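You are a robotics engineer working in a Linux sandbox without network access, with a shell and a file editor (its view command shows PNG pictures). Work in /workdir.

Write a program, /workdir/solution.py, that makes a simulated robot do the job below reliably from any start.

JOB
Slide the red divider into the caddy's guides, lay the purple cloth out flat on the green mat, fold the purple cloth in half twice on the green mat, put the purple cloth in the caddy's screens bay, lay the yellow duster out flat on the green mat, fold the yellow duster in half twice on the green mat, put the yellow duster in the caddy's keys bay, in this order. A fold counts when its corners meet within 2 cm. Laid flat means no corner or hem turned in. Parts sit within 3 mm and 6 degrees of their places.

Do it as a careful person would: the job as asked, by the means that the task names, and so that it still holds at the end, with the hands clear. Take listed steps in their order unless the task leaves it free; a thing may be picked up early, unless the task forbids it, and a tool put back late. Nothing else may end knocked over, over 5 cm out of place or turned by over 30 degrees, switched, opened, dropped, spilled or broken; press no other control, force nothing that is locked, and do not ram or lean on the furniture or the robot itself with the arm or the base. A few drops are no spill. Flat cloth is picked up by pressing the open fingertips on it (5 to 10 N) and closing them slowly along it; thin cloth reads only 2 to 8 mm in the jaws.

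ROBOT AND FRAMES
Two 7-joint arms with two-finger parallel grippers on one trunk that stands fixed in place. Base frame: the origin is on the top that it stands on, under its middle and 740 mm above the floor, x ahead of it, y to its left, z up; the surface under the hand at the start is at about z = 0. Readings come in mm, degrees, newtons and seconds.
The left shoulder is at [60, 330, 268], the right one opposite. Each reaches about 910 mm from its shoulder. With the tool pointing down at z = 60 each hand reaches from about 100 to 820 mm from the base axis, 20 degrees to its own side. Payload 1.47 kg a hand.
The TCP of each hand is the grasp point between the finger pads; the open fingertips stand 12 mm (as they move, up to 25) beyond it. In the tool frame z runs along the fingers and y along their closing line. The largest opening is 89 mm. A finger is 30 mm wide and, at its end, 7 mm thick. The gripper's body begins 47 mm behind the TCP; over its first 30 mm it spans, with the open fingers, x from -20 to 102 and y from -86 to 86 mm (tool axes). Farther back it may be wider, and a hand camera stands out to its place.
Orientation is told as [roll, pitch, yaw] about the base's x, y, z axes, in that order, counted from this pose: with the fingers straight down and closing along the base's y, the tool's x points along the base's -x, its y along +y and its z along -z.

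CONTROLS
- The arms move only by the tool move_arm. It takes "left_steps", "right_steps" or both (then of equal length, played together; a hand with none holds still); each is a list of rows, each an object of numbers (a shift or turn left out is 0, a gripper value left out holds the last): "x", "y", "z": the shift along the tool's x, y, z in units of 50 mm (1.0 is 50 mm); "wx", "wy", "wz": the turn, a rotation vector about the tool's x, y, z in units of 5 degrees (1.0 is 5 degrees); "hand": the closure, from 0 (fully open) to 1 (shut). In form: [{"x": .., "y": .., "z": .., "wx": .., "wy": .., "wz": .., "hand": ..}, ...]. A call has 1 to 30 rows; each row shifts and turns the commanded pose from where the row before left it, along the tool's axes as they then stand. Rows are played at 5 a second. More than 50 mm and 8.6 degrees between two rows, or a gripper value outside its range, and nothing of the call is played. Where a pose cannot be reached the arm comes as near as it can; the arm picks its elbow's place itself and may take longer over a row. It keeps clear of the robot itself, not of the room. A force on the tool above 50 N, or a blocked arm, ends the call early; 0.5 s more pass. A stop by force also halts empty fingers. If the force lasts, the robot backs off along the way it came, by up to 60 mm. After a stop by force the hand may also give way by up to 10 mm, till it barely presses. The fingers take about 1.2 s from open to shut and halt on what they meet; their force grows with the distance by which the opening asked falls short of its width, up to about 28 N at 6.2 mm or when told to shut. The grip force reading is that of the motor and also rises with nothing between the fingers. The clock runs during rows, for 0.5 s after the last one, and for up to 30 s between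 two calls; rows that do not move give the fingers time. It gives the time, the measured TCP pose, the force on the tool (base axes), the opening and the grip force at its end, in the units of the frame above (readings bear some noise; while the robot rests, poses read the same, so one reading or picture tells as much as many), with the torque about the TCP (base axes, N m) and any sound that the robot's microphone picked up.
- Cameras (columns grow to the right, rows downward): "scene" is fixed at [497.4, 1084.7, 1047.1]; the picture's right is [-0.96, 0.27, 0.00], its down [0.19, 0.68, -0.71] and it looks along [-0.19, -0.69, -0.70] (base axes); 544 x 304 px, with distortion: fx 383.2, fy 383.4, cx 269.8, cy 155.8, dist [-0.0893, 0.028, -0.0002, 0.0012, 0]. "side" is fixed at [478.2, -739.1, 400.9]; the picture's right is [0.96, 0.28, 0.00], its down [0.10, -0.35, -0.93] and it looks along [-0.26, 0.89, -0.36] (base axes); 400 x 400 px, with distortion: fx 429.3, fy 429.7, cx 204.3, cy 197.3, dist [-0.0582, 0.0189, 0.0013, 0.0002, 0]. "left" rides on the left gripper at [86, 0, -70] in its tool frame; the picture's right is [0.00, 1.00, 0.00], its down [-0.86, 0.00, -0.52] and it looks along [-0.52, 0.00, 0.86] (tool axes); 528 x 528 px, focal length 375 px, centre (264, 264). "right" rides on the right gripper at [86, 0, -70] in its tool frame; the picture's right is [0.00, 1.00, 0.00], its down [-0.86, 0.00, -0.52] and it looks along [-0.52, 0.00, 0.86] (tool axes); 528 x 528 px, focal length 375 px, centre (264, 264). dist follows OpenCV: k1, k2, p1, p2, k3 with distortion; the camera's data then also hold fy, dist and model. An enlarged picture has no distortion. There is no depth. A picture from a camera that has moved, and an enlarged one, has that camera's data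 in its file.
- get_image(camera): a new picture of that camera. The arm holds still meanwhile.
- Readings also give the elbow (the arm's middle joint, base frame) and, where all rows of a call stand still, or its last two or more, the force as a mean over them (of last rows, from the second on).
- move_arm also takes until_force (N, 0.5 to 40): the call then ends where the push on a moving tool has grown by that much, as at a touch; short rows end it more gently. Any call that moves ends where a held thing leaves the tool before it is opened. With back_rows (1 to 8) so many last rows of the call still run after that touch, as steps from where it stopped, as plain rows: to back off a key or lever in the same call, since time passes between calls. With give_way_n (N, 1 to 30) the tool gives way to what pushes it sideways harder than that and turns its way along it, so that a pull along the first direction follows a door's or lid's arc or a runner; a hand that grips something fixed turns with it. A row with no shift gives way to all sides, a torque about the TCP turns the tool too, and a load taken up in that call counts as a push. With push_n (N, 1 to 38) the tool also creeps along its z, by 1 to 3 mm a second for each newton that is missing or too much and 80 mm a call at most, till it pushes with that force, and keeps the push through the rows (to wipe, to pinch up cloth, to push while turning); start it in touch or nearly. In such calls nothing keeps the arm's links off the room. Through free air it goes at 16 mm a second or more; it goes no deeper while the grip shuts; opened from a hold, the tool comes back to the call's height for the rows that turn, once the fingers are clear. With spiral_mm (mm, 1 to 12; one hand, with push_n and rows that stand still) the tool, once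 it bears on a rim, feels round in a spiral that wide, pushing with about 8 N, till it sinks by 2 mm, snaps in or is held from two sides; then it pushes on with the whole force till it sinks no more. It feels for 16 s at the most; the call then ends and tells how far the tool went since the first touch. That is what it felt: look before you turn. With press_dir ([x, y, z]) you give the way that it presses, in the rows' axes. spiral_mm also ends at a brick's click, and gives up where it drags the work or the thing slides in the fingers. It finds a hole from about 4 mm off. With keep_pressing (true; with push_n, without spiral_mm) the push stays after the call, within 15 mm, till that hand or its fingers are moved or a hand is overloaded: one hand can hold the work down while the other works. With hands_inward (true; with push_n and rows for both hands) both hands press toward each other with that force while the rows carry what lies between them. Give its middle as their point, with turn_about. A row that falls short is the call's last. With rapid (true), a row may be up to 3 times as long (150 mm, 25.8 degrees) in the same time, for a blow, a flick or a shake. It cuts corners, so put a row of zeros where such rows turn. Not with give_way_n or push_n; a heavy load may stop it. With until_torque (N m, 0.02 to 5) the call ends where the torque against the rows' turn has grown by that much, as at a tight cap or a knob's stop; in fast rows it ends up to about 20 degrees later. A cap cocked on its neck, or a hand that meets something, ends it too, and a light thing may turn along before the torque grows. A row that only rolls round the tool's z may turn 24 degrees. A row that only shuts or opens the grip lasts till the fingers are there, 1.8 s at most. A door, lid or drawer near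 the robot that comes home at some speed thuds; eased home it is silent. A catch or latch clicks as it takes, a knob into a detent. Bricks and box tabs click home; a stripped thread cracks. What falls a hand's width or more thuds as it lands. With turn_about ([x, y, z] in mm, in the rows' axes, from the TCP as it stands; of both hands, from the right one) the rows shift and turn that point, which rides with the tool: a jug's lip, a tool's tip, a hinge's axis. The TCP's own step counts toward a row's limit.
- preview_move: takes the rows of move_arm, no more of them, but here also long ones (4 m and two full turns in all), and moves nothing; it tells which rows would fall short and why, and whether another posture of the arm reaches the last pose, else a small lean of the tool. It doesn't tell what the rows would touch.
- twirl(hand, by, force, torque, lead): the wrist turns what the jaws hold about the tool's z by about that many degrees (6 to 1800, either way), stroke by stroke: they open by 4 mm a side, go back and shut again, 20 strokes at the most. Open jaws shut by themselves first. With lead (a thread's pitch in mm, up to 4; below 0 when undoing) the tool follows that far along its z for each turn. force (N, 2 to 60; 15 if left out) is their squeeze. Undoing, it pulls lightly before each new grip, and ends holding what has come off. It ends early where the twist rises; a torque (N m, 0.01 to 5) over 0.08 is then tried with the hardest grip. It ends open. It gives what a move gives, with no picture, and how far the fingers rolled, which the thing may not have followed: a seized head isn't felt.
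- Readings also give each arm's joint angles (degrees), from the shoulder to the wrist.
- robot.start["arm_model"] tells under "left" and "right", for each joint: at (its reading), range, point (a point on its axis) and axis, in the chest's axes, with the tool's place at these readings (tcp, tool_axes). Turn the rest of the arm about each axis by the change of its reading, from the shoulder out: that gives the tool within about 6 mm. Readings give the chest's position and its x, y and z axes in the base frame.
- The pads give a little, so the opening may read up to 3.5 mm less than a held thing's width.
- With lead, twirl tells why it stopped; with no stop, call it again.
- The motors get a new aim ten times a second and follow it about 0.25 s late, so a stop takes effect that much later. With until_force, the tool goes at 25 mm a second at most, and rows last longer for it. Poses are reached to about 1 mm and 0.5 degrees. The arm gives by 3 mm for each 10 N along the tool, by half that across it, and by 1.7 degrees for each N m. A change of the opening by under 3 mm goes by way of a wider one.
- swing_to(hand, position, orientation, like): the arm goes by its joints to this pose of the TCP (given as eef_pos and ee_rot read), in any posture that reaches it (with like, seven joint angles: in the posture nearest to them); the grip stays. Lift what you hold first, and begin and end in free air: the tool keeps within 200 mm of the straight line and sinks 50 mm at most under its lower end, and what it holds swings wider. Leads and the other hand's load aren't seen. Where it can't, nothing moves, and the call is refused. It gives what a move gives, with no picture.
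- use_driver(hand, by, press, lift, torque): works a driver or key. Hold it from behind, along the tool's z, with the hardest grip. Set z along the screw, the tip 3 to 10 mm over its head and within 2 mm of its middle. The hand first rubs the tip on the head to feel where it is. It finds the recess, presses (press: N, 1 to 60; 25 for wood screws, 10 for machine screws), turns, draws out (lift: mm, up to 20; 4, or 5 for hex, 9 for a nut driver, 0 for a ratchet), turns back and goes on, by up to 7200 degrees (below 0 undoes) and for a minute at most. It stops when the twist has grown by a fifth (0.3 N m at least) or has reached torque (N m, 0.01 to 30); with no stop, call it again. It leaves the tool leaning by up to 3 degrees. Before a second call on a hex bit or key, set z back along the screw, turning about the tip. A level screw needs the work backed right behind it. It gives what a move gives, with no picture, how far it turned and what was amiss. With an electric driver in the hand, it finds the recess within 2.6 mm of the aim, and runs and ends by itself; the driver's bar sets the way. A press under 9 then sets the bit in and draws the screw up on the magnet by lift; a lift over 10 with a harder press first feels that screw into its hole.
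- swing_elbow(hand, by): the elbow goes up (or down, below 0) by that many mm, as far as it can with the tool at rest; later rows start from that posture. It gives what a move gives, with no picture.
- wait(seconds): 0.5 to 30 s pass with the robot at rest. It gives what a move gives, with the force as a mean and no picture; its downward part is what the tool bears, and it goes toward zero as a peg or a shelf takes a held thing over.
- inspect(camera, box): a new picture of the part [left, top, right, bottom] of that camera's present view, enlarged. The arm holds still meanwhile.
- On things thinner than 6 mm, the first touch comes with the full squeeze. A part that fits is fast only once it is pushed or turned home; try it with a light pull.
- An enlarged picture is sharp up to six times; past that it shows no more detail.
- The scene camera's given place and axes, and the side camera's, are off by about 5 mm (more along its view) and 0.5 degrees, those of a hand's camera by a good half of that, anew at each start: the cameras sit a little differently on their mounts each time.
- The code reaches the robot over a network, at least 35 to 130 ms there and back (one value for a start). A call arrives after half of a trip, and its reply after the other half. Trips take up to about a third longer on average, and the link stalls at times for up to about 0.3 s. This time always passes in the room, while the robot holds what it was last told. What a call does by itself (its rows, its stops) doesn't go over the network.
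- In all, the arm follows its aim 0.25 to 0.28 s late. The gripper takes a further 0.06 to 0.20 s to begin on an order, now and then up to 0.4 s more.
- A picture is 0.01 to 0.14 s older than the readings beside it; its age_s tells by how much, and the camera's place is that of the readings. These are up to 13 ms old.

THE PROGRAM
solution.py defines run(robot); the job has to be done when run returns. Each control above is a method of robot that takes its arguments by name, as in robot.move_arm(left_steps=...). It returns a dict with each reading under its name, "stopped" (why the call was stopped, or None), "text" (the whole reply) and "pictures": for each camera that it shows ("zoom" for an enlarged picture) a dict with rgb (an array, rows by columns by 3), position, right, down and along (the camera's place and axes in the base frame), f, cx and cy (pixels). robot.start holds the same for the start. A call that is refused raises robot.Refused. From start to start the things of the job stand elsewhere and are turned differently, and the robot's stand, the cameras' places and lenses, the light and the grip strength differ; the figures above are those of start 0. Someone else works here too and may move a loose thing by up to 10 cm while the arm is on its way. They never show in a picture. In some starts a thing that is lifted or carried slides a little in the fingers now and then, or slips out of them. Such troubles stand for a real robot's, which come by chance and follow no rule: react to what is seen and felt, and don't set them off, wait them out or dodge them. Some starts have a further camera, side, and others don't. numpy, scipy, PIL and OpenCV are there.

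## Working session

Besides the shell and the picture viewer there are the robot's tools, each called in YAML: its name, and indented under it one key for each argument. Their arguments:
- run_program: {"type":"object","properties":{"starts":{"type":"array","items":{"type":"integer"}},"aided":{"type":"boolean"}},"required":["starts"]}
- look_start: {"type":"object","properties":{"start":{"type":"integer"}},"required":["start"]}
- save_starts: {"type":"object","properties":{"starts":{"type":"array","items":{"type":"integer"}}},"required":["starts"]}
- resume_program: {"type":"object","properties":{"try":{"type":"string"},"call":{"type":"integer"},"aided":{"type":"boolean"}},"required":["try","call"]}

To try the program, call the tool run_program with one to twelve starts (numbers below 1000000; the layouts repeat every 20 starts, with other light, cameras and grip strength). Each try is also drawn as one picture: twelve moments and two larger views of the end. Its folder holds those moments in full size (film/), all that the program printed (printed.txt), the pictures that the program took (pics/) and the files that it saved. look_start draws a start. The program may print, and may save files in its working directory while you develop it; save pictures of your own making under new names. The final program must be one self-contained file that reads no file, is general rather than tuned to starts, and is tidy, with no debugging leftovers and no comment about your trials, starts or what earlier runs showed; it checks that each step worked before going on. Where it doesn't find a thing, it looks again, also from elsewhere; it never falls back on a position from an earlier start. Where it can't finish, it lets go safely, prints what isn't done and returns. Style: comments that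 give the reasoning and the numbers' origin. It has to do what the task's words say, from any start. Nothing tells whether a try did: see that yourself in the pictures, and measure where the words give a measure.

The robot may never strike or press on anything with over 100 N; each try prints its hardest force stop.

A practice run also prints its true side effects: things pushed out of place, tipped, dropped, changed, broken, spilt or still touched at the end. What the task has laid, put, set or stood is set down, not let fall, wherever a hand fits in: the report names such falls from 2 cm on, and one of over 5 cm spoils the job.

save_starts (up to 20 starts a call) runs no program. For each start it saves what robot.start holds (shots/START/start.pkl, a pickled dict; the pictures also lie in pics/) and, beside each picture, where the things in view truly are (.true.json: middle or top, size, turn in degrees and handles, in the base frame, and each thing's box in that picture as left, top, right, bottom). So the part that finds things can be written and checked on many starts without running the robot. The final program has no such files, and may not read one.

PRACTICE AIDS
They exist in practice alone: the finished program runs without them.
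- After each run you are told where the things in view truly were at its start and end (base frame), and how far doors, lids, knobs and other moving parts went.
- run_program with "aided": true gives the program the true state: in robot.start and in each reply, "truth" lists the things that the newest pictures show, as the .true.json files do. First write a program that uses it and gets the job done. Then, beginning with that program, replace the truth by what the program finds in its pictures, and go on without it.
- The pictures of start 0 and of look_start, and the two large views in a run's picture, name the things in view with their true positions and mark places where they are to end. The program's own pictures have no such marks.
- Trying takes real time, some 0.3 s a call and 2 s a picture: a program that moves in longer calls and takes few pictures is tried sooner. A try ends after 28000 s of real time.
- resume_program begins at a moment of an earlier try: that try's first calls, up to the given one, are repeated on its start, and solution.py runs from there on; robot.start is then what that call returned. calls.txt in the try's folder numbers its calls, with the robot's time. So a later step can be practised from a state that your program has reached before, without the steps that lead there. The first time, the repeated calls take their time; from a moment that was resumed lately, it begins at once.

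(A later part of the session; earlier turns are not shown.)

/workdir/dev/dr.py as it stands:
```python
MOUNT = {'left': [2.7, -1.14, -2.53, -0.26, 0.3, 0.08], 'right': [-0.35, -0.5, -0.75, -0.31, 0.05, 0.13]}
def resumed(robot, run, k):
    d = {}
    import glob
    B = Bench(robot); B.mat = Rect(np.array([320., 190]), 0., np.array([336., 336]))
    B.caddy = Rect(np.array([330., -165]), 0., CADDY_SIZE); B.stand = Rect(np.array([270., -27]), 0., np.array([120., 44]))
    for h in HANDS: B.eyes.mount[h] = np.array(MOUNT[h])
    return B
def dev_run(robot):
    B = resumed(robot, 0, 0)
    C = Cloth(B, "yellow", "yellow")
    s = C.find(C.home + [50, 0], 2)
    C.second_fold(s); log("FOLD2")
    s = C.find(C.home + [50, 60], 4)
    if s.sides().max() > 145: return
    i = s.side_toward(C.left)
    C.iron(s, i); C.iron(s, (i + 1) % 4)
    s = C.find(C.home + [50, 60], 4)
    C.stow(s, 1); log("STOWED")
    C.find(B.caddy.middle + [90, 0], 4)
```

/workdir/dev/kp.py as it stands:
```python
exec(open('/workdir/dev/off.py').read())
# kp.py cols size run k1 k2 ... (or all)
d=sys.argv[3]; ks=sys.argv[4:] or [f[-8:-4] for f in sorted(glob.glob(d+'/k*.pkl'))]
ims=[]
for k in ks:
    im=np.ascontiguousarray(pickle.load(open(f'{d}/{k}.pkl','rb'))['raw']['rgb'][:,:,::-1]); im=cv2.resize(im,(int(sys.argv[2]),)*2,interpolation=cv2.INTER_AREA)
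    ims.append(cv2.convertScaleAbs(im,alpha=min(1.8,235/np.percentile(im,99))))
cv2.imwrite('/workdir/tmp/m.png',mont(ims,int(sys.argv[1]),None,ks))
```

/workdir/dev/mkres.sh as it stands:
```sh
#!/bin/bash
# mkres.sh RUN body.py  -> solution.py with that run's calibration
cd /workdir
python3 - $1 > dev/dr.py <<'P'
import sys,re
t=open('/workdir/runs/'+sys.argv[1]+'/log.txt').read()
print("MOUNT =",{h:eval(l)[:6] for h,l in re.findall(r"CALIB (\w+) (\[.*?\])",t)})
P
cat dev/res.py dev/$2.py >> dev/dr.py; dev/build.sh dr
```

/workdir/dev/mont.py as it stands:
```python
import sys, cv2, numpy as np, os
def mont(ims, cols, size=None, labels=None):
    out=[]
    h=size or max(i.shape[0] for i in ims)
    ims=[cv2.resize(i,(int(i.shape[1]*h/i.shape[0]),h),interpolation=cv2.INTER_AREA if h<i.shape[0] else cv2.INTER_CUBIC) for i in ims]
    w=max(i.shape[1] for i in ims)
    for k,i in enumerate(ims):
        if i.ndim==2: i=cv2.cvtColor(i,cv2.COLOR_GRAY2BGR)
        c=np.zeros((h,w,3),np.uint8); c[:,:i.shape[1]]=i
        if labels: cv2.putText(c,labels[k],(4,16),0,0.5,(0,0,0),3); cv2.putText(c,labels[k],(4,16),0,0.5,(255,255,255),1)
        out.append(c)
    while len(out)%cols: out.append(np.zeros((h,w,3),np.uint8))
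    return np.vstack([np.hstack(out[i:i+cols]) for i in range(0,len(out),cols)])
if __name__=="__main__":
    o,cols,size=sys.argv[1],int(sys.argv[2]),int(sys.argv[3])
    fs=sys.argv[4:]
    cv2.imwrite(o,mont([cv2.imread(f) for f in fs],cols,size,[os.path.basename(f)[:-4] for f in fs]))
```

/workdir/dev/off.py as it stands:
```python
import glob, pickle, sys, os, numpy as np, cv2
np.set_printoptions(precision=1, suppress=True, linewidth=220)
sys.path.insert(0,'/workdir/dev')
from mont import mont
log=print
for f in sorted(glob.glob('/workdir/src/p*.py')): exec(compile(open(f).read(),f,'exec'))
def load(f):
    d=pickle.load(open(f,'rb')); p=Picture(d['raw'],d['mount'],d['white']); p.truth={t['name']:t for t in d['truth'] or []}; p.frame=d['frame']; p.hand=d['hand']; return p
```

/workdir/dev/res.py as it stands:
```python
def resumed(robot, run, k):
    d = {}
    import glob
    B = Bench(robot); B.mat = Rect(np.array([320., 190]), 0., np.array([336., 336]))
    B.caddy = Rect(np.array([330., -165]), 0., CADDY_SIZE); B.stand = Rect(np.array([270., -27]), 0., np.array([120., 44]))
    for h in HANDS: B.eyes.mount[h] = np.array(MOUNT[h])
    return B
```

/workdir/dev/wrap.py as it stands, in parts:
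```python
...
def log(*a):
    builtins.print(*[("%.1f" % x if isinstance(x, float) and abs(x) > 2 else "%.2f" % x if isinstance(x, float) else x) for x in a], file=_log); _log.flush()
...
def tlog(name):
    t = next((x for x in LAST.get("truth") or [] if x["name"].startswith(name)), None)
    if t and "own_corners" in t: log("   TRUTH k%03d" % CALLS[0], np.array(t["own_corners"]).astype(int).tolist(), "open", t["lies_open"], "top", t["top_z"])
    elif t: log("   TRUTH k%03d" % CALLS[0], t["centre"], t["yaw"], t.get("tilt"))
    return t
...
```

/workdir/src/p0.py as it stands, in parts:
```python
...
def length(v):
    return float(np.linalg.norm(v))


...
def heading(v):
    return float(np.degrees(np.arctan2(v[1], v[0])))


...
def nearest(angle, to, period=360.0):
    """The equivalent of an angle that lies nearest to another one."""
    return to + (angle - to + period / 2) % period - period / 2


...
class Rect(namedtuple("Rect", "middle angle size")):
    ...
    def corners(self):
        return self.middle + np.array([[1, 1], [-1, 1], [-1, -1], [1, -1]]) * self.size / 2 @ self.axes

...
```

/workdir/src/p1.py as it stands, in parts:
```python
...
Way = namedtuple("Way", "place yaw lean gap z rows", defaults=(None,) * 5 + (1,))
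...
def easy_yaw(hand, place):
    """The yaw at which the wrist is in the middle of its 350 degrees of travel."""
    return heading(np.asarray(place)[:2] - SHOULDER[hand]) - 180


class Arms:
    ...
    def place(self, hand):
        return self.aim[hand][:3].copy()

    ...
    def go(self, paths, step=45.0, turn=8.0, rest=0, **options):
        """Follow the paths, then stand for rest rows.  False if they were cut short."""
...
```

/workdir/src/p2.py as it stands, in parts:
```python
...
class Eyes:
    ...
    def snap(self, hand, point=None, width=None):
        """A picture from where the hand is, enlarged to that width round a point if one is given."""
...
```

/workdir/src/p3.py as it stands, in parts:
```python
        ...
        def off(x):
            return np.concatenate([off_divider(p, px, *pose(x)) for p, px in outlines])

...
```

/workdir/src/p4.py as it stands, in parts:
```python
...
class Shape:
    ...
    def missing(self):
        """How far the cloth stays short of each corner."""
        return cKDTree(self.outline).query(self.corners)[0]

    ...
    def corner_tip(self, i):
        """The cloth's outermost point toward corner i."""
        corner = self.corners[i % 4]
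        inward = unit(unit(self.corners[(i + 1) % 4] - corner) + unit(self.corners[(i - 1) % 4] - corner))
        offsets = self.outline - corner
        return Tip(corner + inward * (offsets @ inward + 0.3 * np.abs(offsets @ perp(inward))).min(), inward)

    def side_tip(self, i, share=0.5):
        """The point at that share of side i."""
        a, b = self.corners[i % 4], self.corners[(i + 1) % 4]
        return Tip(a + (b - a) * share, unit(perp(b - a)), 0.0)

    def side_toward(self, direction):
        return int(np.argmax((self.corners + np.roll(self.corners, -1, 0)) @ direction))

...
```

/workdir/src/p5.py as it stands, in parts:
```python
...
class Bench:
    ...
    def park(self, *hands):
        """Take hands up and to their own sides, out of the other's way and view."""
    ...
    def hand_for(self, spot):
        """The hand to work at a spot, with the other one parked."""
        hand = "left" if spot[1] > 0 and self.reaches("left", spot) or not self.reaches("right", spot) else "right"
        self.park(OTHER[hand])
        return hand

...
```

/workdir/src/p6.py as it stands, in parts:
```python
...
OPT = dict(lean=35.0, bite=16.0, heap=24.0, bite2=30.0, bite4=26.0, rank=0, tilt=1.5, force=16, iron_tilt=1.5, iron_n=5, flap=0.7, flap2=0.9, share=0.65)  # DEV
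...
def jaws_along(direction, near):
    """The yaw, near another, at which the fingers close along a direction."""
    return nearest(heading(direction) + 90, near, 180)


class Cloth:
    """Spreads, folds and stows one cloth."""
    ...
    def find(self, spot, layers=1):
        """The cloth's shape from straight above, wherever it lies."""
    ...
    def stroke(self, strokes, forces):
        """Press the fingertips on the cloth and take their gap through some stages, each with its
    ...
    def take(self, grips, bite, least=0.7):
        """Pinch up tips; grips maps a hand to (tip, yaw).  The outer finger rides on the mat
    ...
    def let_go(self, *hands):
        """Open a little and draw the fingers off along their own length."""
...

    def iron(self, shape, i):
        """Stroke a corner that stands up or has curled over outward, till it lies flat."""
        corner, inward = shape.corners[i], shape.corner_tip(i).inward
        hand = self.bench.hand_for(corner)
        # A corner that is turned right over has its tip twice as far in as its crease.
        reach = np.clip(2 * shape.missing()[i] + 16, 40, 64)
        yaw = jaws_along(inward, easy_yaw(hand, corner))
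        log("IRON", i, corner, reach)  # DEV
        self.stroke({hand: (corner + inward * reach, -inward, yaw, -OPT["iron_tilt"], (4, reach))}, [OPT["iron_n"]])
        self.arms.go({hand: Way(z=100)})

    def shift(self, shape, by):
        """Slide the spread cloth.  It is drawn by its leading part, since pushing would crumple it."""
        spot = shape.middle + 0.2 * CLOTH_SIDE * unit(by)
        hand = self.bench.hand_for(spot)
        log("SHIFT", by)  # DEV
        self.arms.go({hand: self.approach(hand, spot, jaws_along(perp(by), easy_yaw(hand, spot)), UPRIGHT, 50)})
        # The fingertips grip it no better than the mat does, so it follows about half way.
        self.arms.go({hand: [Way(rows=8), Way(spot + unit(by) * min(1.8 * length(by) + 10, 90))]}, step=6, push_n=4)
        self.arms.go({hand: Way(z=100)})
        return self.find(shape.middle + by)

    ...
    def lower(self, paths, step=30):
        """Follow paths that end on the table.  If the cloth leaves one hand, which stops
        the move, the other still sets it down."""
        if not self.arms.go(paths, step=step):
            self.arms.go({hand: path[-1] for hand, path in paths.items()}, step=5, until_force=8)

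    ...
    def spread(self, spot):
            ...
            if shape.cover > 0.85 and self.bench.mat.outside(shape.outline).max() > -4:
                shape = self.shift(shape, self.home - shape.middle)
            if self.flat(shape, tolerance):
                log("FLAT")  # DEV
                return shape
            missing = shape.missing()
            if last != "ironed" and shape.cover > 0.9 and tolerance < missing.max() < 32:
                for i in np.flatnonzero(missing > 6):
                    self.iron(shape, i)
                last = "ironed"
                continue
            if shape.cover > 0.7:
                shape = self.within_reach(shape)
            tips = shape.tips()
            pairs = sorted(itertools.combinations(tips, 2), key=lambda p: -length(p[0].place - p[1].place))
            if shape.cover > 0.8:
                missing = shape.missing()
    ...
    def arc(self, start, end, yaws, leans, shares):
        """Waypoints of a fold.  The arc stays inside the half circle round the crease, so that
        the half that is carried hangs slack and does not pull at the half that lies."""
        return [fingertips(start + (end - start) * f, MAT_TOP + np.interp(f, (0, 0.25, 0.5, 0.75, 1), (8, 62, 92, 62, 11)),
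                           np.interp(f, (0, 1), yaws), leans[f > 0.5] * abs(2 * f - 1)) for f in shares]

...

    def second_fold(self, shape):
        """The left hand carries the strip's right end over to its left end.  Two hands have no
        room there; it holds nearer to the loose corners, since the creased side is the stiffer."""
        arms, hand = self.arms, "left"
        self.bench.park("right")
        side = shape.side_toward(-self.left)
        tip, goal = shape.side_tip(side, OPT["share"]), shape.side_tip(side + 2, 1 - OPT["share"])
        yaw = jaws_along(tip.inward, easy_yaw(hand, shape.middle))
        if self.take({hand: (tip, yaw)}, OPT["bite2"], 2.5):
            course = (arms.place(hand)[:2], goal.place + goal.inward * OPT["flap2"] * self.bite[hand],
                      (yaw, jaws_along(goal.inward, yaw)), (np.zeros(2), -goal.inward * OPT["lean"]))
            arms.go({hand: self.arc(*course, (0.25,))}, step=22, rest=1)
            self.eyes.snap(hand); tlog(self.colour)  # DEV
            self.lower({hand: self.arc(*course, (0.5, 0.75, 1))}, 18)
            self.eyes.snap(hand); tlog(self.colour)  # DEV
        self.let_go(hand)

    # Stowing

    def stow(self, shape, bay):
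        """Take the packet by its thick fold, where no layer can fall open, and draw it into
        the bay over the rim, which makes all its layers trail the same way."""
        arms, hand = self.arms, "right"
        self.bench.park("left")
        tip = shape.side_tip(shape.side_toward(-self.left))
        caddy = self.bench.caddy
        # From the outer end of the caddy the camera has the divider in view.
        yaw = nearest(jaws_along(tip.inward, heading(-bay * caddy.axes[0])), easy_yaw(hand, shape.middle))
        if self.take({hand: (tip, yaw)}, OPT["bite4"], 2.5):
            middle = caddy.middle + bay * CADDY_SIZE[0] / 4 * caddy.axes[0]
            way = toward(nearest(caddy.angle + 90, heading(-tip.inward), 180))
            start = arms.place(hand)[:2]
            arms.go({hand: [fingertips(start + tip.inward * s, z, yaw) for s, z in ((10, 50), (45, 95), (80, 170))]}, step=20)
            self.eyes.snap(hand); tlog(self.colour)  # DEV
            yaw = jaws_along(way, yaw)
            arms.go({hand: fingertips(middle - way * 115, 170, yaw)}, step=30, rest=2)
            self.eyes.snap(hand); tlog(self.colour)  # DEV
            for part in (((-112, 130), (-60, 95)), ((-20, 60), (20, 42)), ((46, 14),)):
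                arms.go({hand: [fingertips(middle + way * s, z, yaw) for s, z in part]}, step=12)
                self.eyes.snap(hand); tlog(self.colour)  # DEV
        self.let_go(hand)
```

```bash
cd /workdir && python3 - <<'P'
exec(open('/workdir/dev/off.py').read())
ims=[]
for f in ['013_start0/k038','013_start0/k033','013_start0/k075','013_start4/k038']:
    im=np.ascontiguousarray(pickle.load(open(f'runs/{f}.pkl','rb'))['raw']['rgb'][:,:,::-1]); ims.append(im)
cv2.imwrite('tmp/m.png',mont(ims,2,None,['a','b','c','d']))
P
for s in 0 1 2 3 4 5 6 7 8 9 16 18; do echo $s $(grep -c "DIVIDER DONE" runs/013_start$s/log.txt) $(grep "Unfinished" runs/013_start$s/log.txt | tail -1) $(grep "divider fit" runs/013_start$s/log.txt | cut -c15-40 | tr '\n' ' '); done
```

```text
0 1 <run_path>.Unfinished: the purple does not lie flat [np.float64(0.55)] [302.5 [np.float64(0.58)] [ 329.1
1 1 <run_path>.Unfinished: the divider does not sit in the guides [np.float64(-0.07)] [353.4 [np.float64(0.51)] [202.2 [np.float64(0.86)] [ 328.4 [np.float64(0.91)] [ 328. [np.float64(0.85)] [ 328.4 [np.float64(0.85)] [ 327.9 [np.float64(0.91)] [ 327.3
2 1 [np.float64(0.69)] [269.5 [np.float64(0.78)] [ 329.1
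3 1 <run_path>.Unfinished: the yellow does not lie flat [np.float64(0.64)] [308.3 [np.float64(0.83)] [ 330.9
4 1 [np.float64(0.63)] [227.4 [np.float64(0.56)] [ 332.3
5 1 <run_path>.Unfinished: the yellow does not lie flat [np.float64(0.56)] [285.9 [np.float64(0.55)] [ 329.7
6 1 <run_path>.Unfinished: the purple does not lie flat [np.float64(0.55)] [259.2 [np.float64(0.76)] [ 328.2
7 1 [np.float64(0.58)] [314.7 [np.float64(0.74)] [ 331.8
8 1 <run_path>.Unfinished: the divider does not enter the guides [np.float64(0.65)] [295.8
9 1 <run_path>.Unfinished: the yellow does not lie flat [np.float64(0.7)] [293.2 - [np.float64(0.58)] [ 332.3
16 1 [np.float64(0.66)] [293.1 [np.float64(0.83)] [ 330.7
18 1 <run_path>.Unfinished: the yellow does not lie flat [np.float64(0.68)] [259.2 [np.float64(0.81)] [ 330.6
```

View /workdir/tmp/m.png

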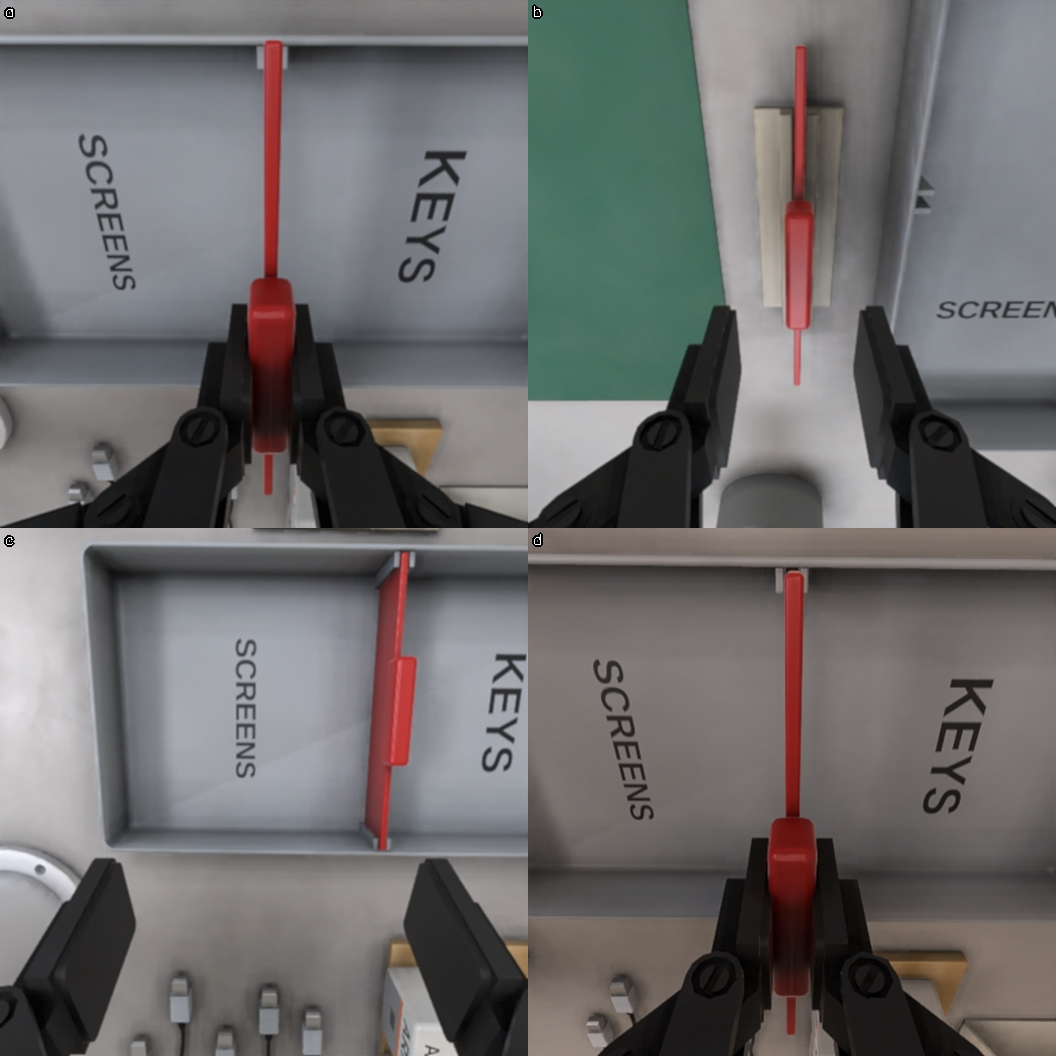

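```bash
cd /workdir && python3 dev/kp.py 3 420 runs/024_start18 k004 k023 k025 k038 k054 k063
```

```text
(no output)
```

View /workdir/tmp/m.png

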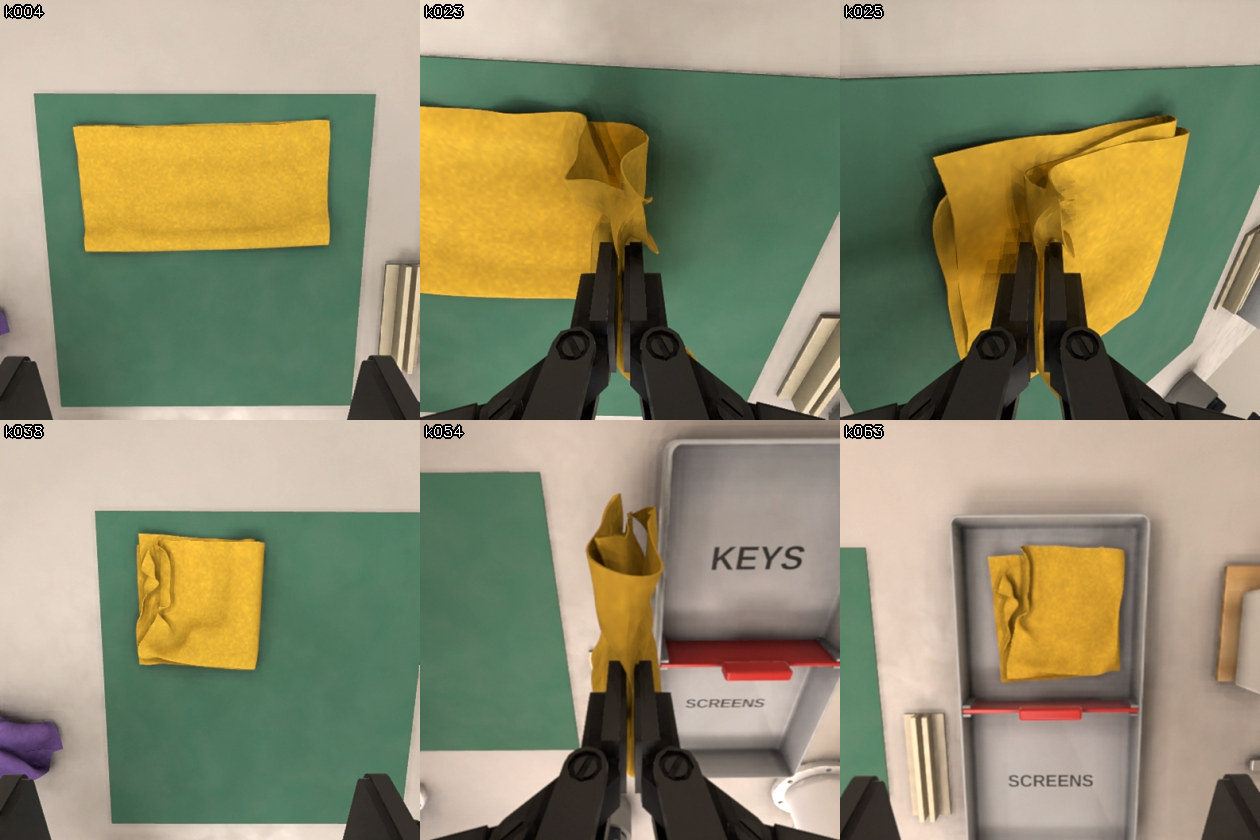

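```bash
cd /workdir && python3 - <<'P'
import re
s=open('src/p6.py').read()
a=s.index("    def second_fold"); b=s.index("    # Stowing")
s=s[:a]+'''    def second_fold(self, shape):
        """The left hand carries the strip's right end over to its left end.  Two hands have no
        room there; it holds the loose corners, and the creased side is stiff enough to follow."""
        arms, hand = self.arms, "left"
        self.bench.park("right")
        side = shape.side_toward(-self.left)
        if OPT["share"] < 1:
            tip, goal = shape.side_tip(side, OPT["share"]), shape.side_tip(side + 2, 1 - OPT["share"])
        else:
            tip, goal = shape.corner_tip(side + 1), shape.corner_tip(side + 2)
        middle = jaws_along(self.left, easy_yaw(hand, shape.middle))
        yaws = jaws_along(tip.inward, middle), jaws_along(goal.inward, middle)
        if self.take({hand: (tip, yaws[0])}, OPT["bite2"]):
            course = (arms.place(hand)[:2], goal.place + goal.inward * OPT["flap2"] * self.bite[hand],
                      yaws, (np.zeros(2), -goal.inward * OPT["lean"]))
            arms.go({hand: self.arc(*course, (0.25,))}, step=22, rest=1)
            self.eyes.snap(hand); tlog(self.colour)  # DEV
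            self.lower({hand: self.arc(*course, (0.5, 0.75, 1))}, 18)
            self.eyes.snap(hand); tlog(self.colour)  # DEV
        self.let_go(hand)

'''+s[b:]
s=s.replace('OPT["bite4"], 2.5)','OPT["bite4"])')
open('src/p6.py','w').write(s)
P
cat > dev/d4.py <<'P'
def dev_run(robot):
    B = resumed(robot, 0, 0)
    OPT.update(share=1, bite2=20, force=20, tilt=3, flap2=0.7)
    C = Cloth(B, "yellow", "yellow")
    s = C.find(C.home + [50, 0], 2)
    C.second_fold(s); log("FOLD2")
    s = C.find(C.home + [50, 60], 4)
    i = s.side_toward(C.left)
    C.iron(s, i)
    s = C.find(C.home + [50, 60], 4)
P
dev/mkres.sh 013_start18 d4
```

```text
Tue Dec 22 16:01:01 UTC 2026
```

resume_program:
  try: "019_start18"
  call: 191
  aided: true

```text
start 18: the program ran to its end; ended at 407 s after 22 calls; force stops 0; side effects: none; picture: runs/025_start18/film.png
truly, at the start (base frame, mm): red divider middle [259.0, -27.0, 34.0], turned 0.0 degrees; purple cloth middle [249.0, 497.0, 20.0], its own corners [[263.0, 506.0, 1.0], [242.0, 410.0, 1.0], [243.0, 420.0, 2.0], [193.0, 580.0, 1.0]], 21% lying open; green mat top [320.0, 190.0, 2.0], turned 90.0 degrees; caddy's screens bay top [240.0, -165.0, 4.0], turned -90.0 degrees; yellow duster middle [456.0, 494.0, 20.0], its own corners [[497.0, 484.0, 1.0], [463.0, 382.0, 1.0], [393.0, 466.0, 38.0], [493.0, 584.0, 1.0]], 28% lying open; caddy's keys bay top [420.0, -165.0, 4.0], turned -90.0 degrees; divider stand middle [259.0, -27.0, 11.0], turned 0.0 degrees; cleaning caddy middle [330.0, -165.0, 23.0], turned -90.0 degrees
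truly, at the end (base frame, mm): red divider middle [331.0, -165.0, 33.0], turned 90.0 degrees; purple cloth middle [249.0, 497.0, 20.0], its own corners [[263.0, 506.0, 1.0], [242.0, 410.0, 1.0], [243.0, 420.0, 2.0], [193.0, 580.0, 1.0]], 21% lying open; green mat top [320.0, 190.0, 2.0], turned 90.0 degrees; caddy's screens bay top [240.0, -165.0, 4.0], turned -90.0 degrees; yellow duster middle [413.0, 233.0, 7.0], its own corners [[454.0, 326.0, 10.0], [458.0, 317.0, 11.0], [493.0, 113.0, 2.0], [455.0, 321.0, 11.0]], 37% lying open; caddy's keys bay top [420.0, -165.0, 4.0], turned -90.0 degrees; cleaning caddy middle [330.0, -165.0, 23.0], turned -90.0 degrees; divider stand middle [259.0, -27.0, 11.0], turned 0.0 degrees; lead plug middle [260.0, -408.0, 7.0], turned 0.0 degrees; lead plug middle [296.0, -428.0, 7.0], turned 0.0 degrees; lead plug middle [188.0, -398.0, 7.0], turned 0.0 degrees; lead plug middle [224.0, -448.0, 7.0], turned 0.0 degrees
```

```bash
cd /workdir && d=$(ls -d runs/* | tail -1); grep -v "mv#" $d/log.txt | cut -c1-250; python3 dev/kp.py 4 320 $d $(ls $d | grep '^k' | tail -4 | cut -c1-4)
```

```text
   TRUTH k004 [[457, 320, 11], [458, 318, 10], [462, 66, 3], [464, 68, 10]] open 0.50 top 16.0
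SHAPE k004 cover 0.51 corners [[331, 317], [338, 61], [464, 67], [458, 322]] sides [256.  126.4 254.6 126.8] missing [1.8 2.5 0.9 0.3] crooked [0.9 2.1 1.5 1.8]
TAKE 20 {'left': 1.7}
   TRUTH k011 [[456, 322, 14], [457, 317, 12], [460, 68, 3], [449, 140, 76]] open 0.48 top 76.0
   TRUTH k013 [[455, 327, 8], [459, 319, 8], [493, 113, 2], [454, 316, 21]] open 0.37 top 34.0
FOLD2
   TRUTH k016 [[454, 326, 11], [457, 317, 11], [493, 113, 2], [456, 321, 12]] open 0.37 top 33.0
SHAPE k016 cover 0.37 corners [[319, 316], [355, 84], [493, 105], [457, 337]] sides [234.8 139.3 234.8 139.3] missing [13.9 82.5  8.7 10.5] crooked [62.9 69.6 10.4  8.9]
IRON 3 [456.8 337.2] 40.0
   TRUTH k022 [[454, 326, 10], [458, 317, 11], [493, 113, 2], [455, 321, 11]] open 0.37 top 32.0
SHAPE k022 cover 0.37 corners [[319, 315], [357, 83], [494, 105], [455, 338]] sides [235.6 138.5 235.6 138.5] missing [14.5 82.   8.9 10.3] crooked [62.3 69.2 10.   9.3]
END real 47.7
```

View /workdir/tmp/m.png

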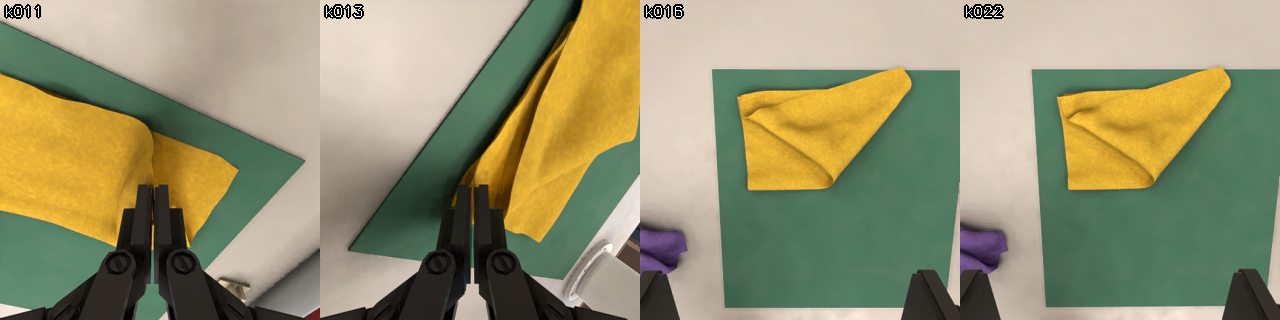

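```bash
cd /workdir && grep "mv#" runs/025_start18/log.txt | cut -c1-200 | head -8; echo; grep "mv#\|TAKE" runs/024_start18/log.txt | cut -c1-200 | head -22; cat dev/e8.py; for r in 020 021 022; do echo $r; grep -v "mv#" runs/${r}_start18/log.txt | cut -c1-200 | head -40; done
```

```text
  mv#3 3 t=375.8 T=1 l [ 330.4  189.8  336.  -179.9  -19.     0.2] e[ 0.9 -0.2  0.2] F[-0.1 -0.1  0. ] o89.0  
  mv#5 12 t=379.0 T=3 l [ 460.4   69.3   42.6 -132.8    2.5   -1.8] e[ 0.1 -1.6 -0.4] F[-0.4  0.3 -0.4] o28.4  
  mv#6 3 t=380.3 T=4 l [ 461.3   69.9   32.  -132.8    2.5   -1.7] e[ 1. -1.  0.] F[-0.9 -0.3  0.2] o28.4  
  mv#7 10 t=382.9 T=9 l [ 457.1   73.1   28.1 -132.9    1.8   -1.7] e[ 3.4 -3.9 -3.9] F[-0.8  0.5 19.2] o9.1 {'push_n': 20} 
  mv#8 3 t=384.2 T=11 l [ 452.2   77.7   28.3 -132.9    2.    -1.6] e[ 2.2 -2.7  0.2] F[ 1.9 -1.1  4.8] o1.7 {'push_n': 6} 
  mv#9 3 t=385.4 T=13 l [ 446.2   82.7   36.9 -132.9    2.1   -1.7] e[-0.2 -1.1 -3.4] F[ 1.   0.9 -0.3] o1.7  
  mv#10 5 t=387.1 T=17 l [ 448.1  139.8   89.7 -155.5    0.1    0.4] e[1.4 0.  0.7] F[-0.2  0.6  0. ] o1.7  
  mv#12 13 t=390.5 T=25 l [ 458.1  322.    31.8 -223.2   24.1   26.1] e[-0.   0.5 -1.7] F[ 0.5  0.5 -0.1] o1.7  

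  mv#3 3 t=375.8 T=1 l [ 330.4  189.8  336.  -179.9  -19.     0.2] e[ 0.9 -0.2  0.2] F[-0.1 -0.1  0. ] o89.0  
  mv#5 11 t=378.8 T=3 l [ 419.8   73.7   43.2 -177.     0.2   -1.4] e[ 0.1 -1.5  0.2] F[-0.4  0.3 -0.4] o38.4  
  mv#6 3 t=380.1 T=4 l [ 420.2   74.3   32.3 -177.1    0.2   -1.4] e[ 0.5 -0.9  0.3] F[-1.4 -0.9 -0.4] o38.4  
  mv#7 11 t=383.4 T=10 l [ 421.5   83.    27.4 -177.1   -0.2   -1.1] e[ 2.4 -3.7 -4.6] F[-0.1 -1.4 13.1] o16.8 {'push_n': 16} 
  mv#8 4 t=384.9 T=13 l [ 420.6   90.6   28.  -177.2   -0.3   -0.8] e[ 1.8 -3.6  0.6] F[ 1.  -2.8  5.4] o1.9 {'push_n': 6} 
  mv#9 3 t=386.1 T=15 l [ 419.1   98.3   36.3 -177.1    0.3   -1. ] e[ 0.6 -0.9 -3.7] F[-0.7  0.4  0.5] o1.9  
TAKE 30.0 {'left': 1.9}
  mv#10 5 t=388.0 T=17 l [ 419.8   97.   111.3 -177.1    0.1   -0.9] e[ 0.6 -0.1  1.3] F[ 1.4 -0.7  0.1] o13.9  
  mv#11 6 t=389.9 T=18 l [ 418.7   78.7   43.2 -177.1    0.3   -1.1] e[-0.8 -0.   0.2] F[0.3 1.  0.2] o44.9  
  mv#12 3 t=391.1 T=19 l [ 418.9   78.8   32.8 -177.1    0.3   -1. ] e[-0.6  0.1  0.8] F[ 0.  -0.3 -0.8] o44.9  
  mv#13 12 t=394.2 T=24 l [ 419.9   90.5   28.  -177.3   -0.2   -1.4] e[ 1.  -1.4 -4. ] F[-1.5  1.4 16. ] o18.7 {'push_n': 16} 
  mv#14 5 t=395.8 T=28 l [ 418.8   99.    28.1 -177.1   -0.1   -0.8] e[ 0.4 -2.2  0.1] F[ 0.4 -3.   5.3] o2.3 {'push_n': 6} 
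  mv#15 3 t=397.1 T=31 l [ 418.2  106.4   37.1 -177.1    0.4   -1.1] e[ 0.   0.2 -3. ] F[-0.1  0.1  0.2] o2.3  
TAKE 37.0 {'left': 2.3}
  mv#16 5 t=399.3 T=35 l [ 417.4  106.2  109.9 -177.1    0.3   -1.1] e[-0.9  1.  -0.1] F[0.2 0.1 0.3] o14.4  
  mv#17 6 t=401.2 T=36 l [ 418.9   82.4   43.6 -177.1    0.4   -1.1] e[-0.4  0.2  0.6] F[-0.1  0.1  0.2] o51.7  
  mv#18 3 t=402.4 T=38 l [ 419.3   82.6   32.3 -177.1    0.4   -1.1] e[-0.   0.4  0.3] F[ 0.6  0.3 -0.2] o51.7  
  mv#19 13 t=405.7 T=44 l [ 419.    94.8   27.7 -177.2    0.1   -1.6] e[ 0.4 -2.4 -4.3] F[-3.1  1.7 16. ] o22.6 {'push_n': 16} 
  mv#20 6 t=407.5 T=47 l [ 418.8  105.1   28.1 -177.3   -0.    -1.1] e[ 0.7 -3.1  0.4] F[ 0.  -3.9  4.7] o4.8 {'push_n': 6} 
  mv#21 3 t=408.8 T=50 l [ 417.7  113.6   37.6 -177.2    0.4   -1.3] e[-0.1  0.4 -2.5] F[-0.9 -0.4 -0.4] o2.9  
TAKE 44.0 {'left': 2.9}
  mv#22 5 t=410.4 T=54 l [ 417.6  155.9   88.3 -177.2   -0.    -0. ] e[ 0.5  0.6 -0.7] F[ 0.3 -0.4 -0.2] o2.9  
def tips(A, h, N):
    r = A.robot.inspect(camera=h, box=[104, 130, 424, 450]); return tlog(r, N)
def run(robot):
    A = Arms(robot); N = "purple cloth"
    t = survey(A, "left", np.array([350, 190]), N, base=0)
    C = np.array(t["own_corners"])[:, :2]; mid = C.mean(0)
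    for h, g, cs, pin, py in (("left", "right", (1, 0), mid + [0, -30], -270), ("right", "left", (2, 3), mid + [0, 30], -90)):
        A.go(**{h: W([350, 400 if h == "left" else -20, 200], -180, (0, 0))})
        A.go(**{g: [W(at(pin, 150), py, (0, 0), 20), W(z=40), W(z=32, n=2)]})
        A.go(**{g: W(n=3)}, push_n=12, keep_pressing=True)
        for j, i in enumerate(cs):
            p = np.array(t["own_corners"])[i, :2]; n = unit(mid - p)
            yaw = A.wrap(h, p, heading(n) + 90, 180)
            if h == "right": yaw = (yaw + 290) % 180 - 290
            else: yaw = (yaw + 200) % 180 - 200
            log("CORNER", i, p, yaw)
            A.go(**{h: [W(at(p + n * 35, 100), yaw, (0, 0), 0), W(z=37, n=3), W(z=31, n=2)]})
            if j == 0:
                A.go(**{h: W(n=3)}, push_n=2); tips(A, h, N)
                for d in (15, 0, -15, -30):
                    A.go(**{h: W(p + n * d, n=3)}, push_n=2); tips(A, h, N)
            else:
                A.go(**{h: W(z=31)}); tips(A, h, N)
                for d in (15, 5, -5, -15):
                    A.go(**{h: W(at(p + n * d, 31), n=2)}); A.go(**{h: W(n=6)}, push_n=10); A.go(**{h: W(z=31)}); tips(A, h, N)
            A.go(**{h: W(at(p, 60), o=60)}); t = tips(A, h, N)
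        A.go(**{g: W(z=150)})
    A.go(right=W([330, -120, 200], -150))
    survey(A, "left", np.array([350, 190]), N)
    robot.wait(seconds=20); tlog(robot.get_image(camera="left"), N)
020
   TRUTH k004 [[457, 320, 11], [458, 318, 10], [462, 66, 3], [464, 68, 10]] open 0.50 top 16.0
SHAPE k004 cover 0.51 corners [[331, 317], [338, 61], [464, 67], [458, 321]] sides [256.  126.3 254.5 126.9] missing [2.1 2.4 0.9 0.2] crooked [0.9 2.1 1.6 1.9]
TAKE 24.0 {'left': 0.0, 'right': 0.0}
TAKE 32.0 {'left': 0.1, 'right': 0.2}
FOLD2
   TRUTH k014 [[457, 320, 11], [458, 318, 10], [462, 66, 3], [464, 68, 10]] open 0.50 top 16.0
SHAPE k014 cover 0.50 corners [[332, 315], [338, 62], [464, 66], [458, 320]] sides [252.8 125.7 253.7 125.6] missing [1.6 2.7 1.8 0.5] crooked [0.9 1.6 1.6 3.1]
IRON 2 [464.   66.4] 40.0
   TRUTH k020 [[457, 320, 10], [458, 318, 10], [462, 66, 3], [464, 68, 9]] open 0.50 top 16.0
SHAPE k020 cover 0.50 corners [[332, 314], [338, 62], [464, 66], [457, 320]] sides [252.8 125.5 253.9 125.9] missing [1.7 2.7 1.9 0.3] crooked [1.  1.7 1.6 3.2]
TAKE 26.0 {'right': 0.2}
TAKE 34.0 {'right': 0.0}
STOWED
   TRUTH k037 [[457, 320, 10], [458, 318, 10], [462, 66, 3], [464, 68, 9]] open 0.50 top 16.0
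SHAPE k037 cover 0.50 corners [[332, 316], [339, 62], [464, 67], [458, 320]] sides [254.3 125.4 253.  126.1] missing [2.  2.2 1.3 0.1] crooked [0.6 2.3 1.3 1.8]
END real 226.6
021
   TRUTH k004 [[457, 320, 11], [458, 318, 10], [462, 66, 3], [464, 68, 10]] open 0.50 top 16.0
SHAPE k004 cover 0.51 corners [[331, 317], [338, 61], [464, 67], [458, 322]] sides [256.  126.4 254.6 126.8] missing [1.8 2.5 0.9 0.3] crooked [0.9 2.1 1.5 1.8]
TAKE 24.0 {'left': 0.0, 'right': 0.0}
TAKE 32.0 {'left': 0.1, 'right': 0.0}
FOLD2
   TRUTH k014 [[457, 320, 11], [458, 318, 10], [462, 66, 3], [464, 68, 10]] open 0.50 top 16.0
SHAPE k014 cover 0.50 corners [[332, 315], [338, 63], [464, 67], [457, 321]] sides [253.  125.8 253.8 125.8] missing [1.8 2.5 1.7 0.5] crooked [1.  2.1 1.5 2.6]
END real 16.0
022
   TRUTH k004 [[457, 320, 11], [458, 318, 10], [462, 66, 3], [464, 68, 10]] open 0.50 top 16.0
SHAPE k004 cover 0.51 corners [[331, 317], [338, 61], [464, 67], [458, 322]] sides [256.  126.4 254.6 126.8] missing [1.8 2.5 0.9 0.3] crooked [0.9 2.1 1.5 1.8]
TAKE 24.0 {'left': 2.0}
   TRUTH k010 [[457, 317, 12], [458, 315, 12], [462, 65, 3], [454, 124, 68]] open 0.47 top 77.0
   TRUTH k012 [[458, 320, 10], [459, 318, 9], [494, 174, 3], [450, 287, 24]] open 0.30 top 37.0
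FOLD2
   TRUTH k015 [[457, 320, 11], [458, 318, 10], [496, 175, 3], [448, 312, 23]] open 0.31 top 33.0
SHAPE k015 cover 0.31 corners [[331, 317], [337, 144], [494, 150], [488, 323]] sides [173.5 157.2 173.5 157.2] missing [ 3.5 48.7 17.3 29.5] crooked [28.1 40.8 30.5 10.3]
IRON 3 [487.7 322.9] 64.0
IRON 0 [330.6 317.1] 40.0
   TRUTH k025 [[457, 320, 9], [458, 318, 9], [496, 175, 3], [459, 319, 10]] open 0.32 top 32.0
SHAPE k025 cover 0.31 corners [[331, 317], [337, 144], [494, 149], [489, 323]] sides [173.7 157.4 173.7 157.4] missing [ 2.5 48.7 17.8 28.3] crooked [27.9 40.6 30.9  9.5]
TAKE 26.0 {'right': 1.8}
   TRUTH k032 [[456, 249, 3], [448, 258, 26], [481, 235, 113], [456, 246, 3]] open 0.12 top 181.0
   TRUTH k034 [[368, 107, 3], [462, -58, 28], [496, -74, 120], [470, 69, 5]] open 0.23 top 182.0
   TRUTH k036 [[363, 105, 11], [454, -48, 6], [475, -120, 34], [454, 70, 6]] open 0.30 top 107.0
   TRUTH k038 [[337, 40, 3], [489, -77, 60], [502, -198, 5], [437, 15, 5]] open 0.40 top 60.0
   TRUTH k040 [[328, 5, 1], [498, -108, 24], [506, -223, 5], [430, -28, 1]] open 0.38 top 60.0
STOWED
   TRUTH k043 [[328, 5, 1], [499, -109, 25], [507, -223, 5], [430, -28, 1]] open 0.40 top 59.0
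SHAPE k043 cover 0.40 corners [[304, -11], [419, -261], [552, -200], [437, 50]] sides [275.1 146.  275.1 146. ] missing [16.9 38.2 47.7 81.7] crooked [23.1 30.1 54.8 69.7]
END real 115.0
```

```bash
cd /workdir && sed -n '212,219p' runs/022_start18/calls.txt | cut -c1-120; python3 - <<'P'
s=open('src/p6.py').read()
a=s.index("    def second_fold"); b=s.index("    # Stowing")
s=s[:a]+'''    def carry_over(self, tip, goal, bite, flap):
        """The left hand folds a tip over on to a goal on its own side."""
        arms, hand = self.arms, "left"
        self.bench.park("right")
        first = jaws_along(tip.inward, jaws_along(goal.place - tip.place, easy_yaw(hand, (tip.place + goal.place) / 2)))
        yaws = first, first + nearest(heading(-goal.inward) - heading(tip.inward), 0)
        if self.take({hand: (tip, first)}, bite):
            course = (arms.place(hand)[:2], goal.place + goal.inward * flap * self.bite[hand],
                      yaws, (np.zeros(2), -goal.inward * OPT["lean"]))
            arms.go({hand: self.arc(*course, (0.25,))}, step=22, rest=1)
            self.eyes.snap(hand); tlog(self.colour)  # DEV
            self.lower({hand: self.arc(*course, (0.5, 0.75, 1))}, 18)
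            self.eyes.snap(hand); tlog(self.colour)  # DEV
        self.let_go(hand)

'''+s[b:]
s=s.replace('''MAT_TOP + np.interp(f, (0, 0.25, 0.5, 0.75, 1), (8, 62, 92, 62, 11)),''','''MAT_TOP + 8 + 3 * f + length(end - start) * np.interp(abs(f - 0.5), (0, 0.25, 0.5), (0.37, 0.24, 0)),''')
open('src/p6.py','w').write(s)
P
cat > dev/d4.py <<'P'
def dev_run(robot):
    B = resumed(robot, 0, 0)
    C = Cloth(B, "yellow", "yellow")
    s = C.find(C.home + [50, 60], 4)
    tips = s.tips(); log(tips)
    tip = max(tips, key=lambda t: t.place @ (C.ahead - C.left))
    goal = max(tips, key=lambda t: t.place @ (C.ahead + C.left))
    C.carry_over(tip, goal, 16, 0.7)
    s = C.find(C.home + [50, 60], 4)
    i = s.side_toward(C.left)
    C.iron(s, i)
    s = C.find(C.home + [50, 60], 4)
P
dev/mkres.sh 013_start18 d4
```

```text
212 409.7 s move_arm
213 413.3 s move_arm
214 414.4 s move_arm
215 416.8 s move_arm
216 417.0 s inspect
217 420.1 s move_arm
218 423.3 s move_arm
219 424.6 s move_arm
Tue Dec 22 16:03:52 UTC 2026
```

resume_program:
  try: "022_start18"
  call: 216
  aided: true

```text
start 18: the program ran to its end; ended at 451 s after 22 calls; force stops 0; side effects: none; picture: runs/026_start18/film.png
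truly, at the start (base frame, mm): red divider middle [259.0, -27.0, 34.0], turned 0.0 degrees; purple cloth middle [249.0, 497.0, 20.0], its own corners [[263.0, 506.0, 1.0], [242.0, 410.0, 1.0], [243.0, 420.0, 2.0], [193.0, 580.0, 1.0]], 21% lying open; green mat top [320.0, 190.0, 2.0], turned 90.0 degrees; caddy's screens bay top [240.0, -165.0, 4.0], turned -90.0 degrees; yellow duster middle [456.0, 494.0, 20.0], its own corners [[497.0, 484.0, 1.0], [463.0, 382.0, 1.0], [393.0, 466.0, 38.0], [493.0, 584.0, 1.0]], 28% lying open; caddy's keys bay top [420.0, -165.0, 4.0], turned -90.0 degrees; divider stand middle [259.0, -27.0, 11.0], turned 0.0 degrees; cleaning caddy middle [330.0, -165.0, 23.0], turned -90.0 degrees
truly, at the end (base frame, mm): red divider middle [331.0, -165.0, 33.0], turned 90.0 degrees; purple cloth middle [249.0, 497.0, 20.0], its own corners [[263.0, 506.0, 1.0], [242.0, 410.0, 1.0], [243.0, 420.0, 2.0], [193.0, 580.0, 1.0]], 21% lying open; green mat top [320.0, 190.0, 2.0], turned 90.0 degrees; caddy's screens bay top [240.0, -165.0, 4.0], turned -90.0 degrees; yellow duster middle [404.0, 278.0, 11.0], its own corners [[457.0, 322.0, 3.0], [459.0, 319.0, 3.0], [478.0, 312.0, 3.0], [458.0, 322.0, 4.0]], 18% lying open; caddy's keys bay top [420.0, -165.0, 4.0], turned -90.0 degrees; cleaning caddy middle [330.0, -165.0, 23.0], turned -90.0 degrees; divider stand middle [259.0, -27.0, 11.0], turned 0.0 degrees; lead plug middle [260.0, -408.0, 7.0], turned 0.0 degrees; lead plug middle [296.0, -428.0, 7.0], turned 0.0 degrees; lead plug middle [188.0, -398.0, 7.0], turned 0.0 degrees; lead plug middle [224.0, -448.0, 7.0], turned 0.0 degrees
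```

```bash
cd /workdir && d=$(ls -d runs/* | tail -1); grep -v "mv#" $d/log.txt | cut -c1-450; python3 dev/kp.py 5 300 $d $(ls $d | grep '^k' | tail -5 | cut -c1-4)
```

```text
   TRUTH k004 [[457, 320, 9], [458, 318, 9], [496, 175, 3], [459, 319, 10]] open 0.32 top 32.0
SHAPE k004 cover 0.31 corners [[331, 317], [337, 143], [495, 149], [489, 323]] sides [173.8 157.5 173.8 157.5] missing [ 2.7 48.9 17.9 28.1] crooked [28.1 40.9 31.2  9.2]
[Tip(place=array([459.1, 320. ]), inward=array([-0.7, -0.7]), turn=np.float64(72.50620712745982)), Tip(place=array([334. , 316.3]), inward=array([ 0.7, -0.7]), turn=np.float64(76.12826861326255)), Tip(place=array([337.5, 195.3]), inward=array([0.8, 0.6]), turn=np.float64(56.731585862117235)), Tip(place=array([474.7, 149.4]), inward=array([-0.4,  0.9]), turn=np.float64(68.08257604368441)), Tip(place=array([493.6, 177.2]), inward=array([-1.,  0.]),
TAKE 16 {'left': 1.7}
   TRUTH k011 [[457, 320, 10], [458, 318, 9], [487, 186, 20], [457, 319, 11]] open 0.27 top 55.0
   TRUTH k013 [[457, 323, 3], [459, 320, 3], [477, 308, 3], [458, 323, 4]] open 0.17 top 46.0
   TRUTH k016 [[457, 322, 4], [459, 319, 4], [478, 309, 3], [458, 323, 5]] open 0.18 top 46.0
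SHAPE k016 cover 0.17 corners [[474, 335], [334, 311], [330, 235], [458, 243]] sides [142.4  75.7 127.7  93. ] missing [17.3  2.   5.3  0.4] crooked [4.2 2.1 1.2 8.1]
IRON 0 [474.3 334.5] 50.5
   TRUTH k022 [[457, 322, 3], [459, 319, 3], [478, 312, 3], [458, 322, 4]] open 0.18 top 46.0
SHAPE k022 cover 0.17 corners [[476, 336], [333, 310], [332, 237], [455, 243]] sides [145.4  72.6 123.8  94.9] missing [17.8  1.4  3.8  0.4] crooked [7.4 1.6 0.8 6.9]
END real 146.8
```

View /workdir/tmp/m.png

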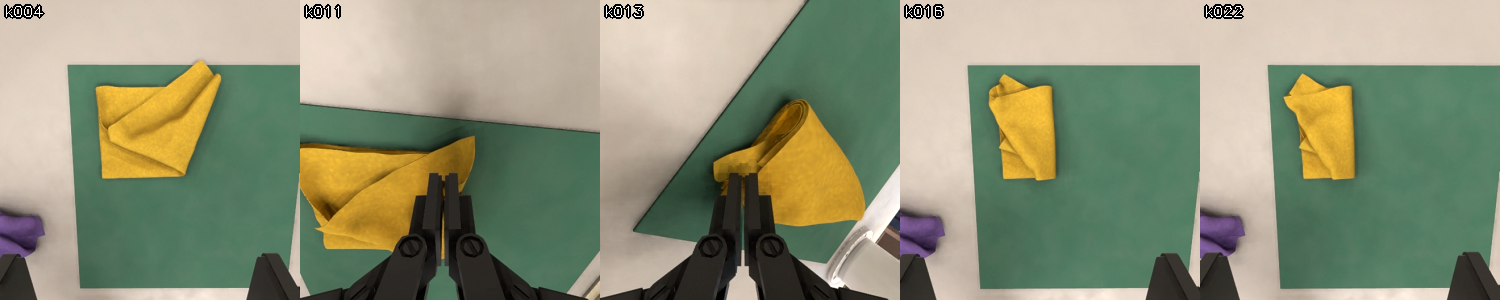

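```bash
cd /workdir && python3 - <<'P'
s=open('src/p6.py').read()
a=s.index("    def iron("); b=s.index("    def shift(")
s=s[:a]+'''    def iron(self, edge, inward, reach):
        """Stroke the cloth outward to its edge, so that what has curled over lies flat again."""
        hand = self.bench.hand_for(edge)
        yaw = jaws_along(inward, easy_yaw(hand, edge))
        log("IRON", edge, reach)  # DEV
        self.stroke({hand: (edge + inward * reach, -inward, yaw, -OPT["iron_tilt"], (4, reach))}, [OPT["iron_n"]])
        self.arms.go({hand: Way(z=100)})

    def iron_corner(self, shape, i):
        # A corner that is turned right over has its tip twice as far in as its crease.
        self.iron(shape.corners[i % 4], shape.corner_tip(i).inward, np.clip(2 * shape.missing()[i % 4] + 16, 40, 64))

'''+s[b:]
s=s.replace("self.iron(shape, i)","self.iron_corner(shape, i)")
open('src/p6.py','w').write(s)
P
cat > dev/d4.py <<'P'
def dev_run(robot):
    B = resumed(robot, 0, 0)
    OPT.update(force=20, tilt=2)
    C = Cloth(B, "yellow", "yellow")
    s = C.find(C.home + [50, 0], 2)
    side = s.side_toward(-C.left); sh = 0.78
    tip, goal = s.side_tip(side, sh), s.side_tip(side + 2, 1 - sh)
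    C.carry_over(tip, goal, 34, 0.9)
    s = C.find(C.home + [50, 60], 4)
    i = s.side_toward(C.left)
    t = s.side_tip(i, 1 - sh)
    C.iron(t.place, t.inward, 55)
    s = C.find(C.home + [50, 60], 4)
    C.iron_corner(s, s.side_toward(C.left))
    s = C.find(C.home + [50, 60], 4)
P
dev/mkres.sh 013_start18 d4; cat > dev/show.sh <<'P'
cd /workdir; d=$(ls -d runs/* | tail -1); grep -v "mv#" $d/log.txt | cut -c1-250; python3 dev/kp.py $1 ${2:-300} $d $(ls $d | grep '^k' | tail -$1 | cut -c1-4)
P
chmod +x dev/show.sh
```

```text
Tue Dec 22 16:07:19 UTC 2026
```

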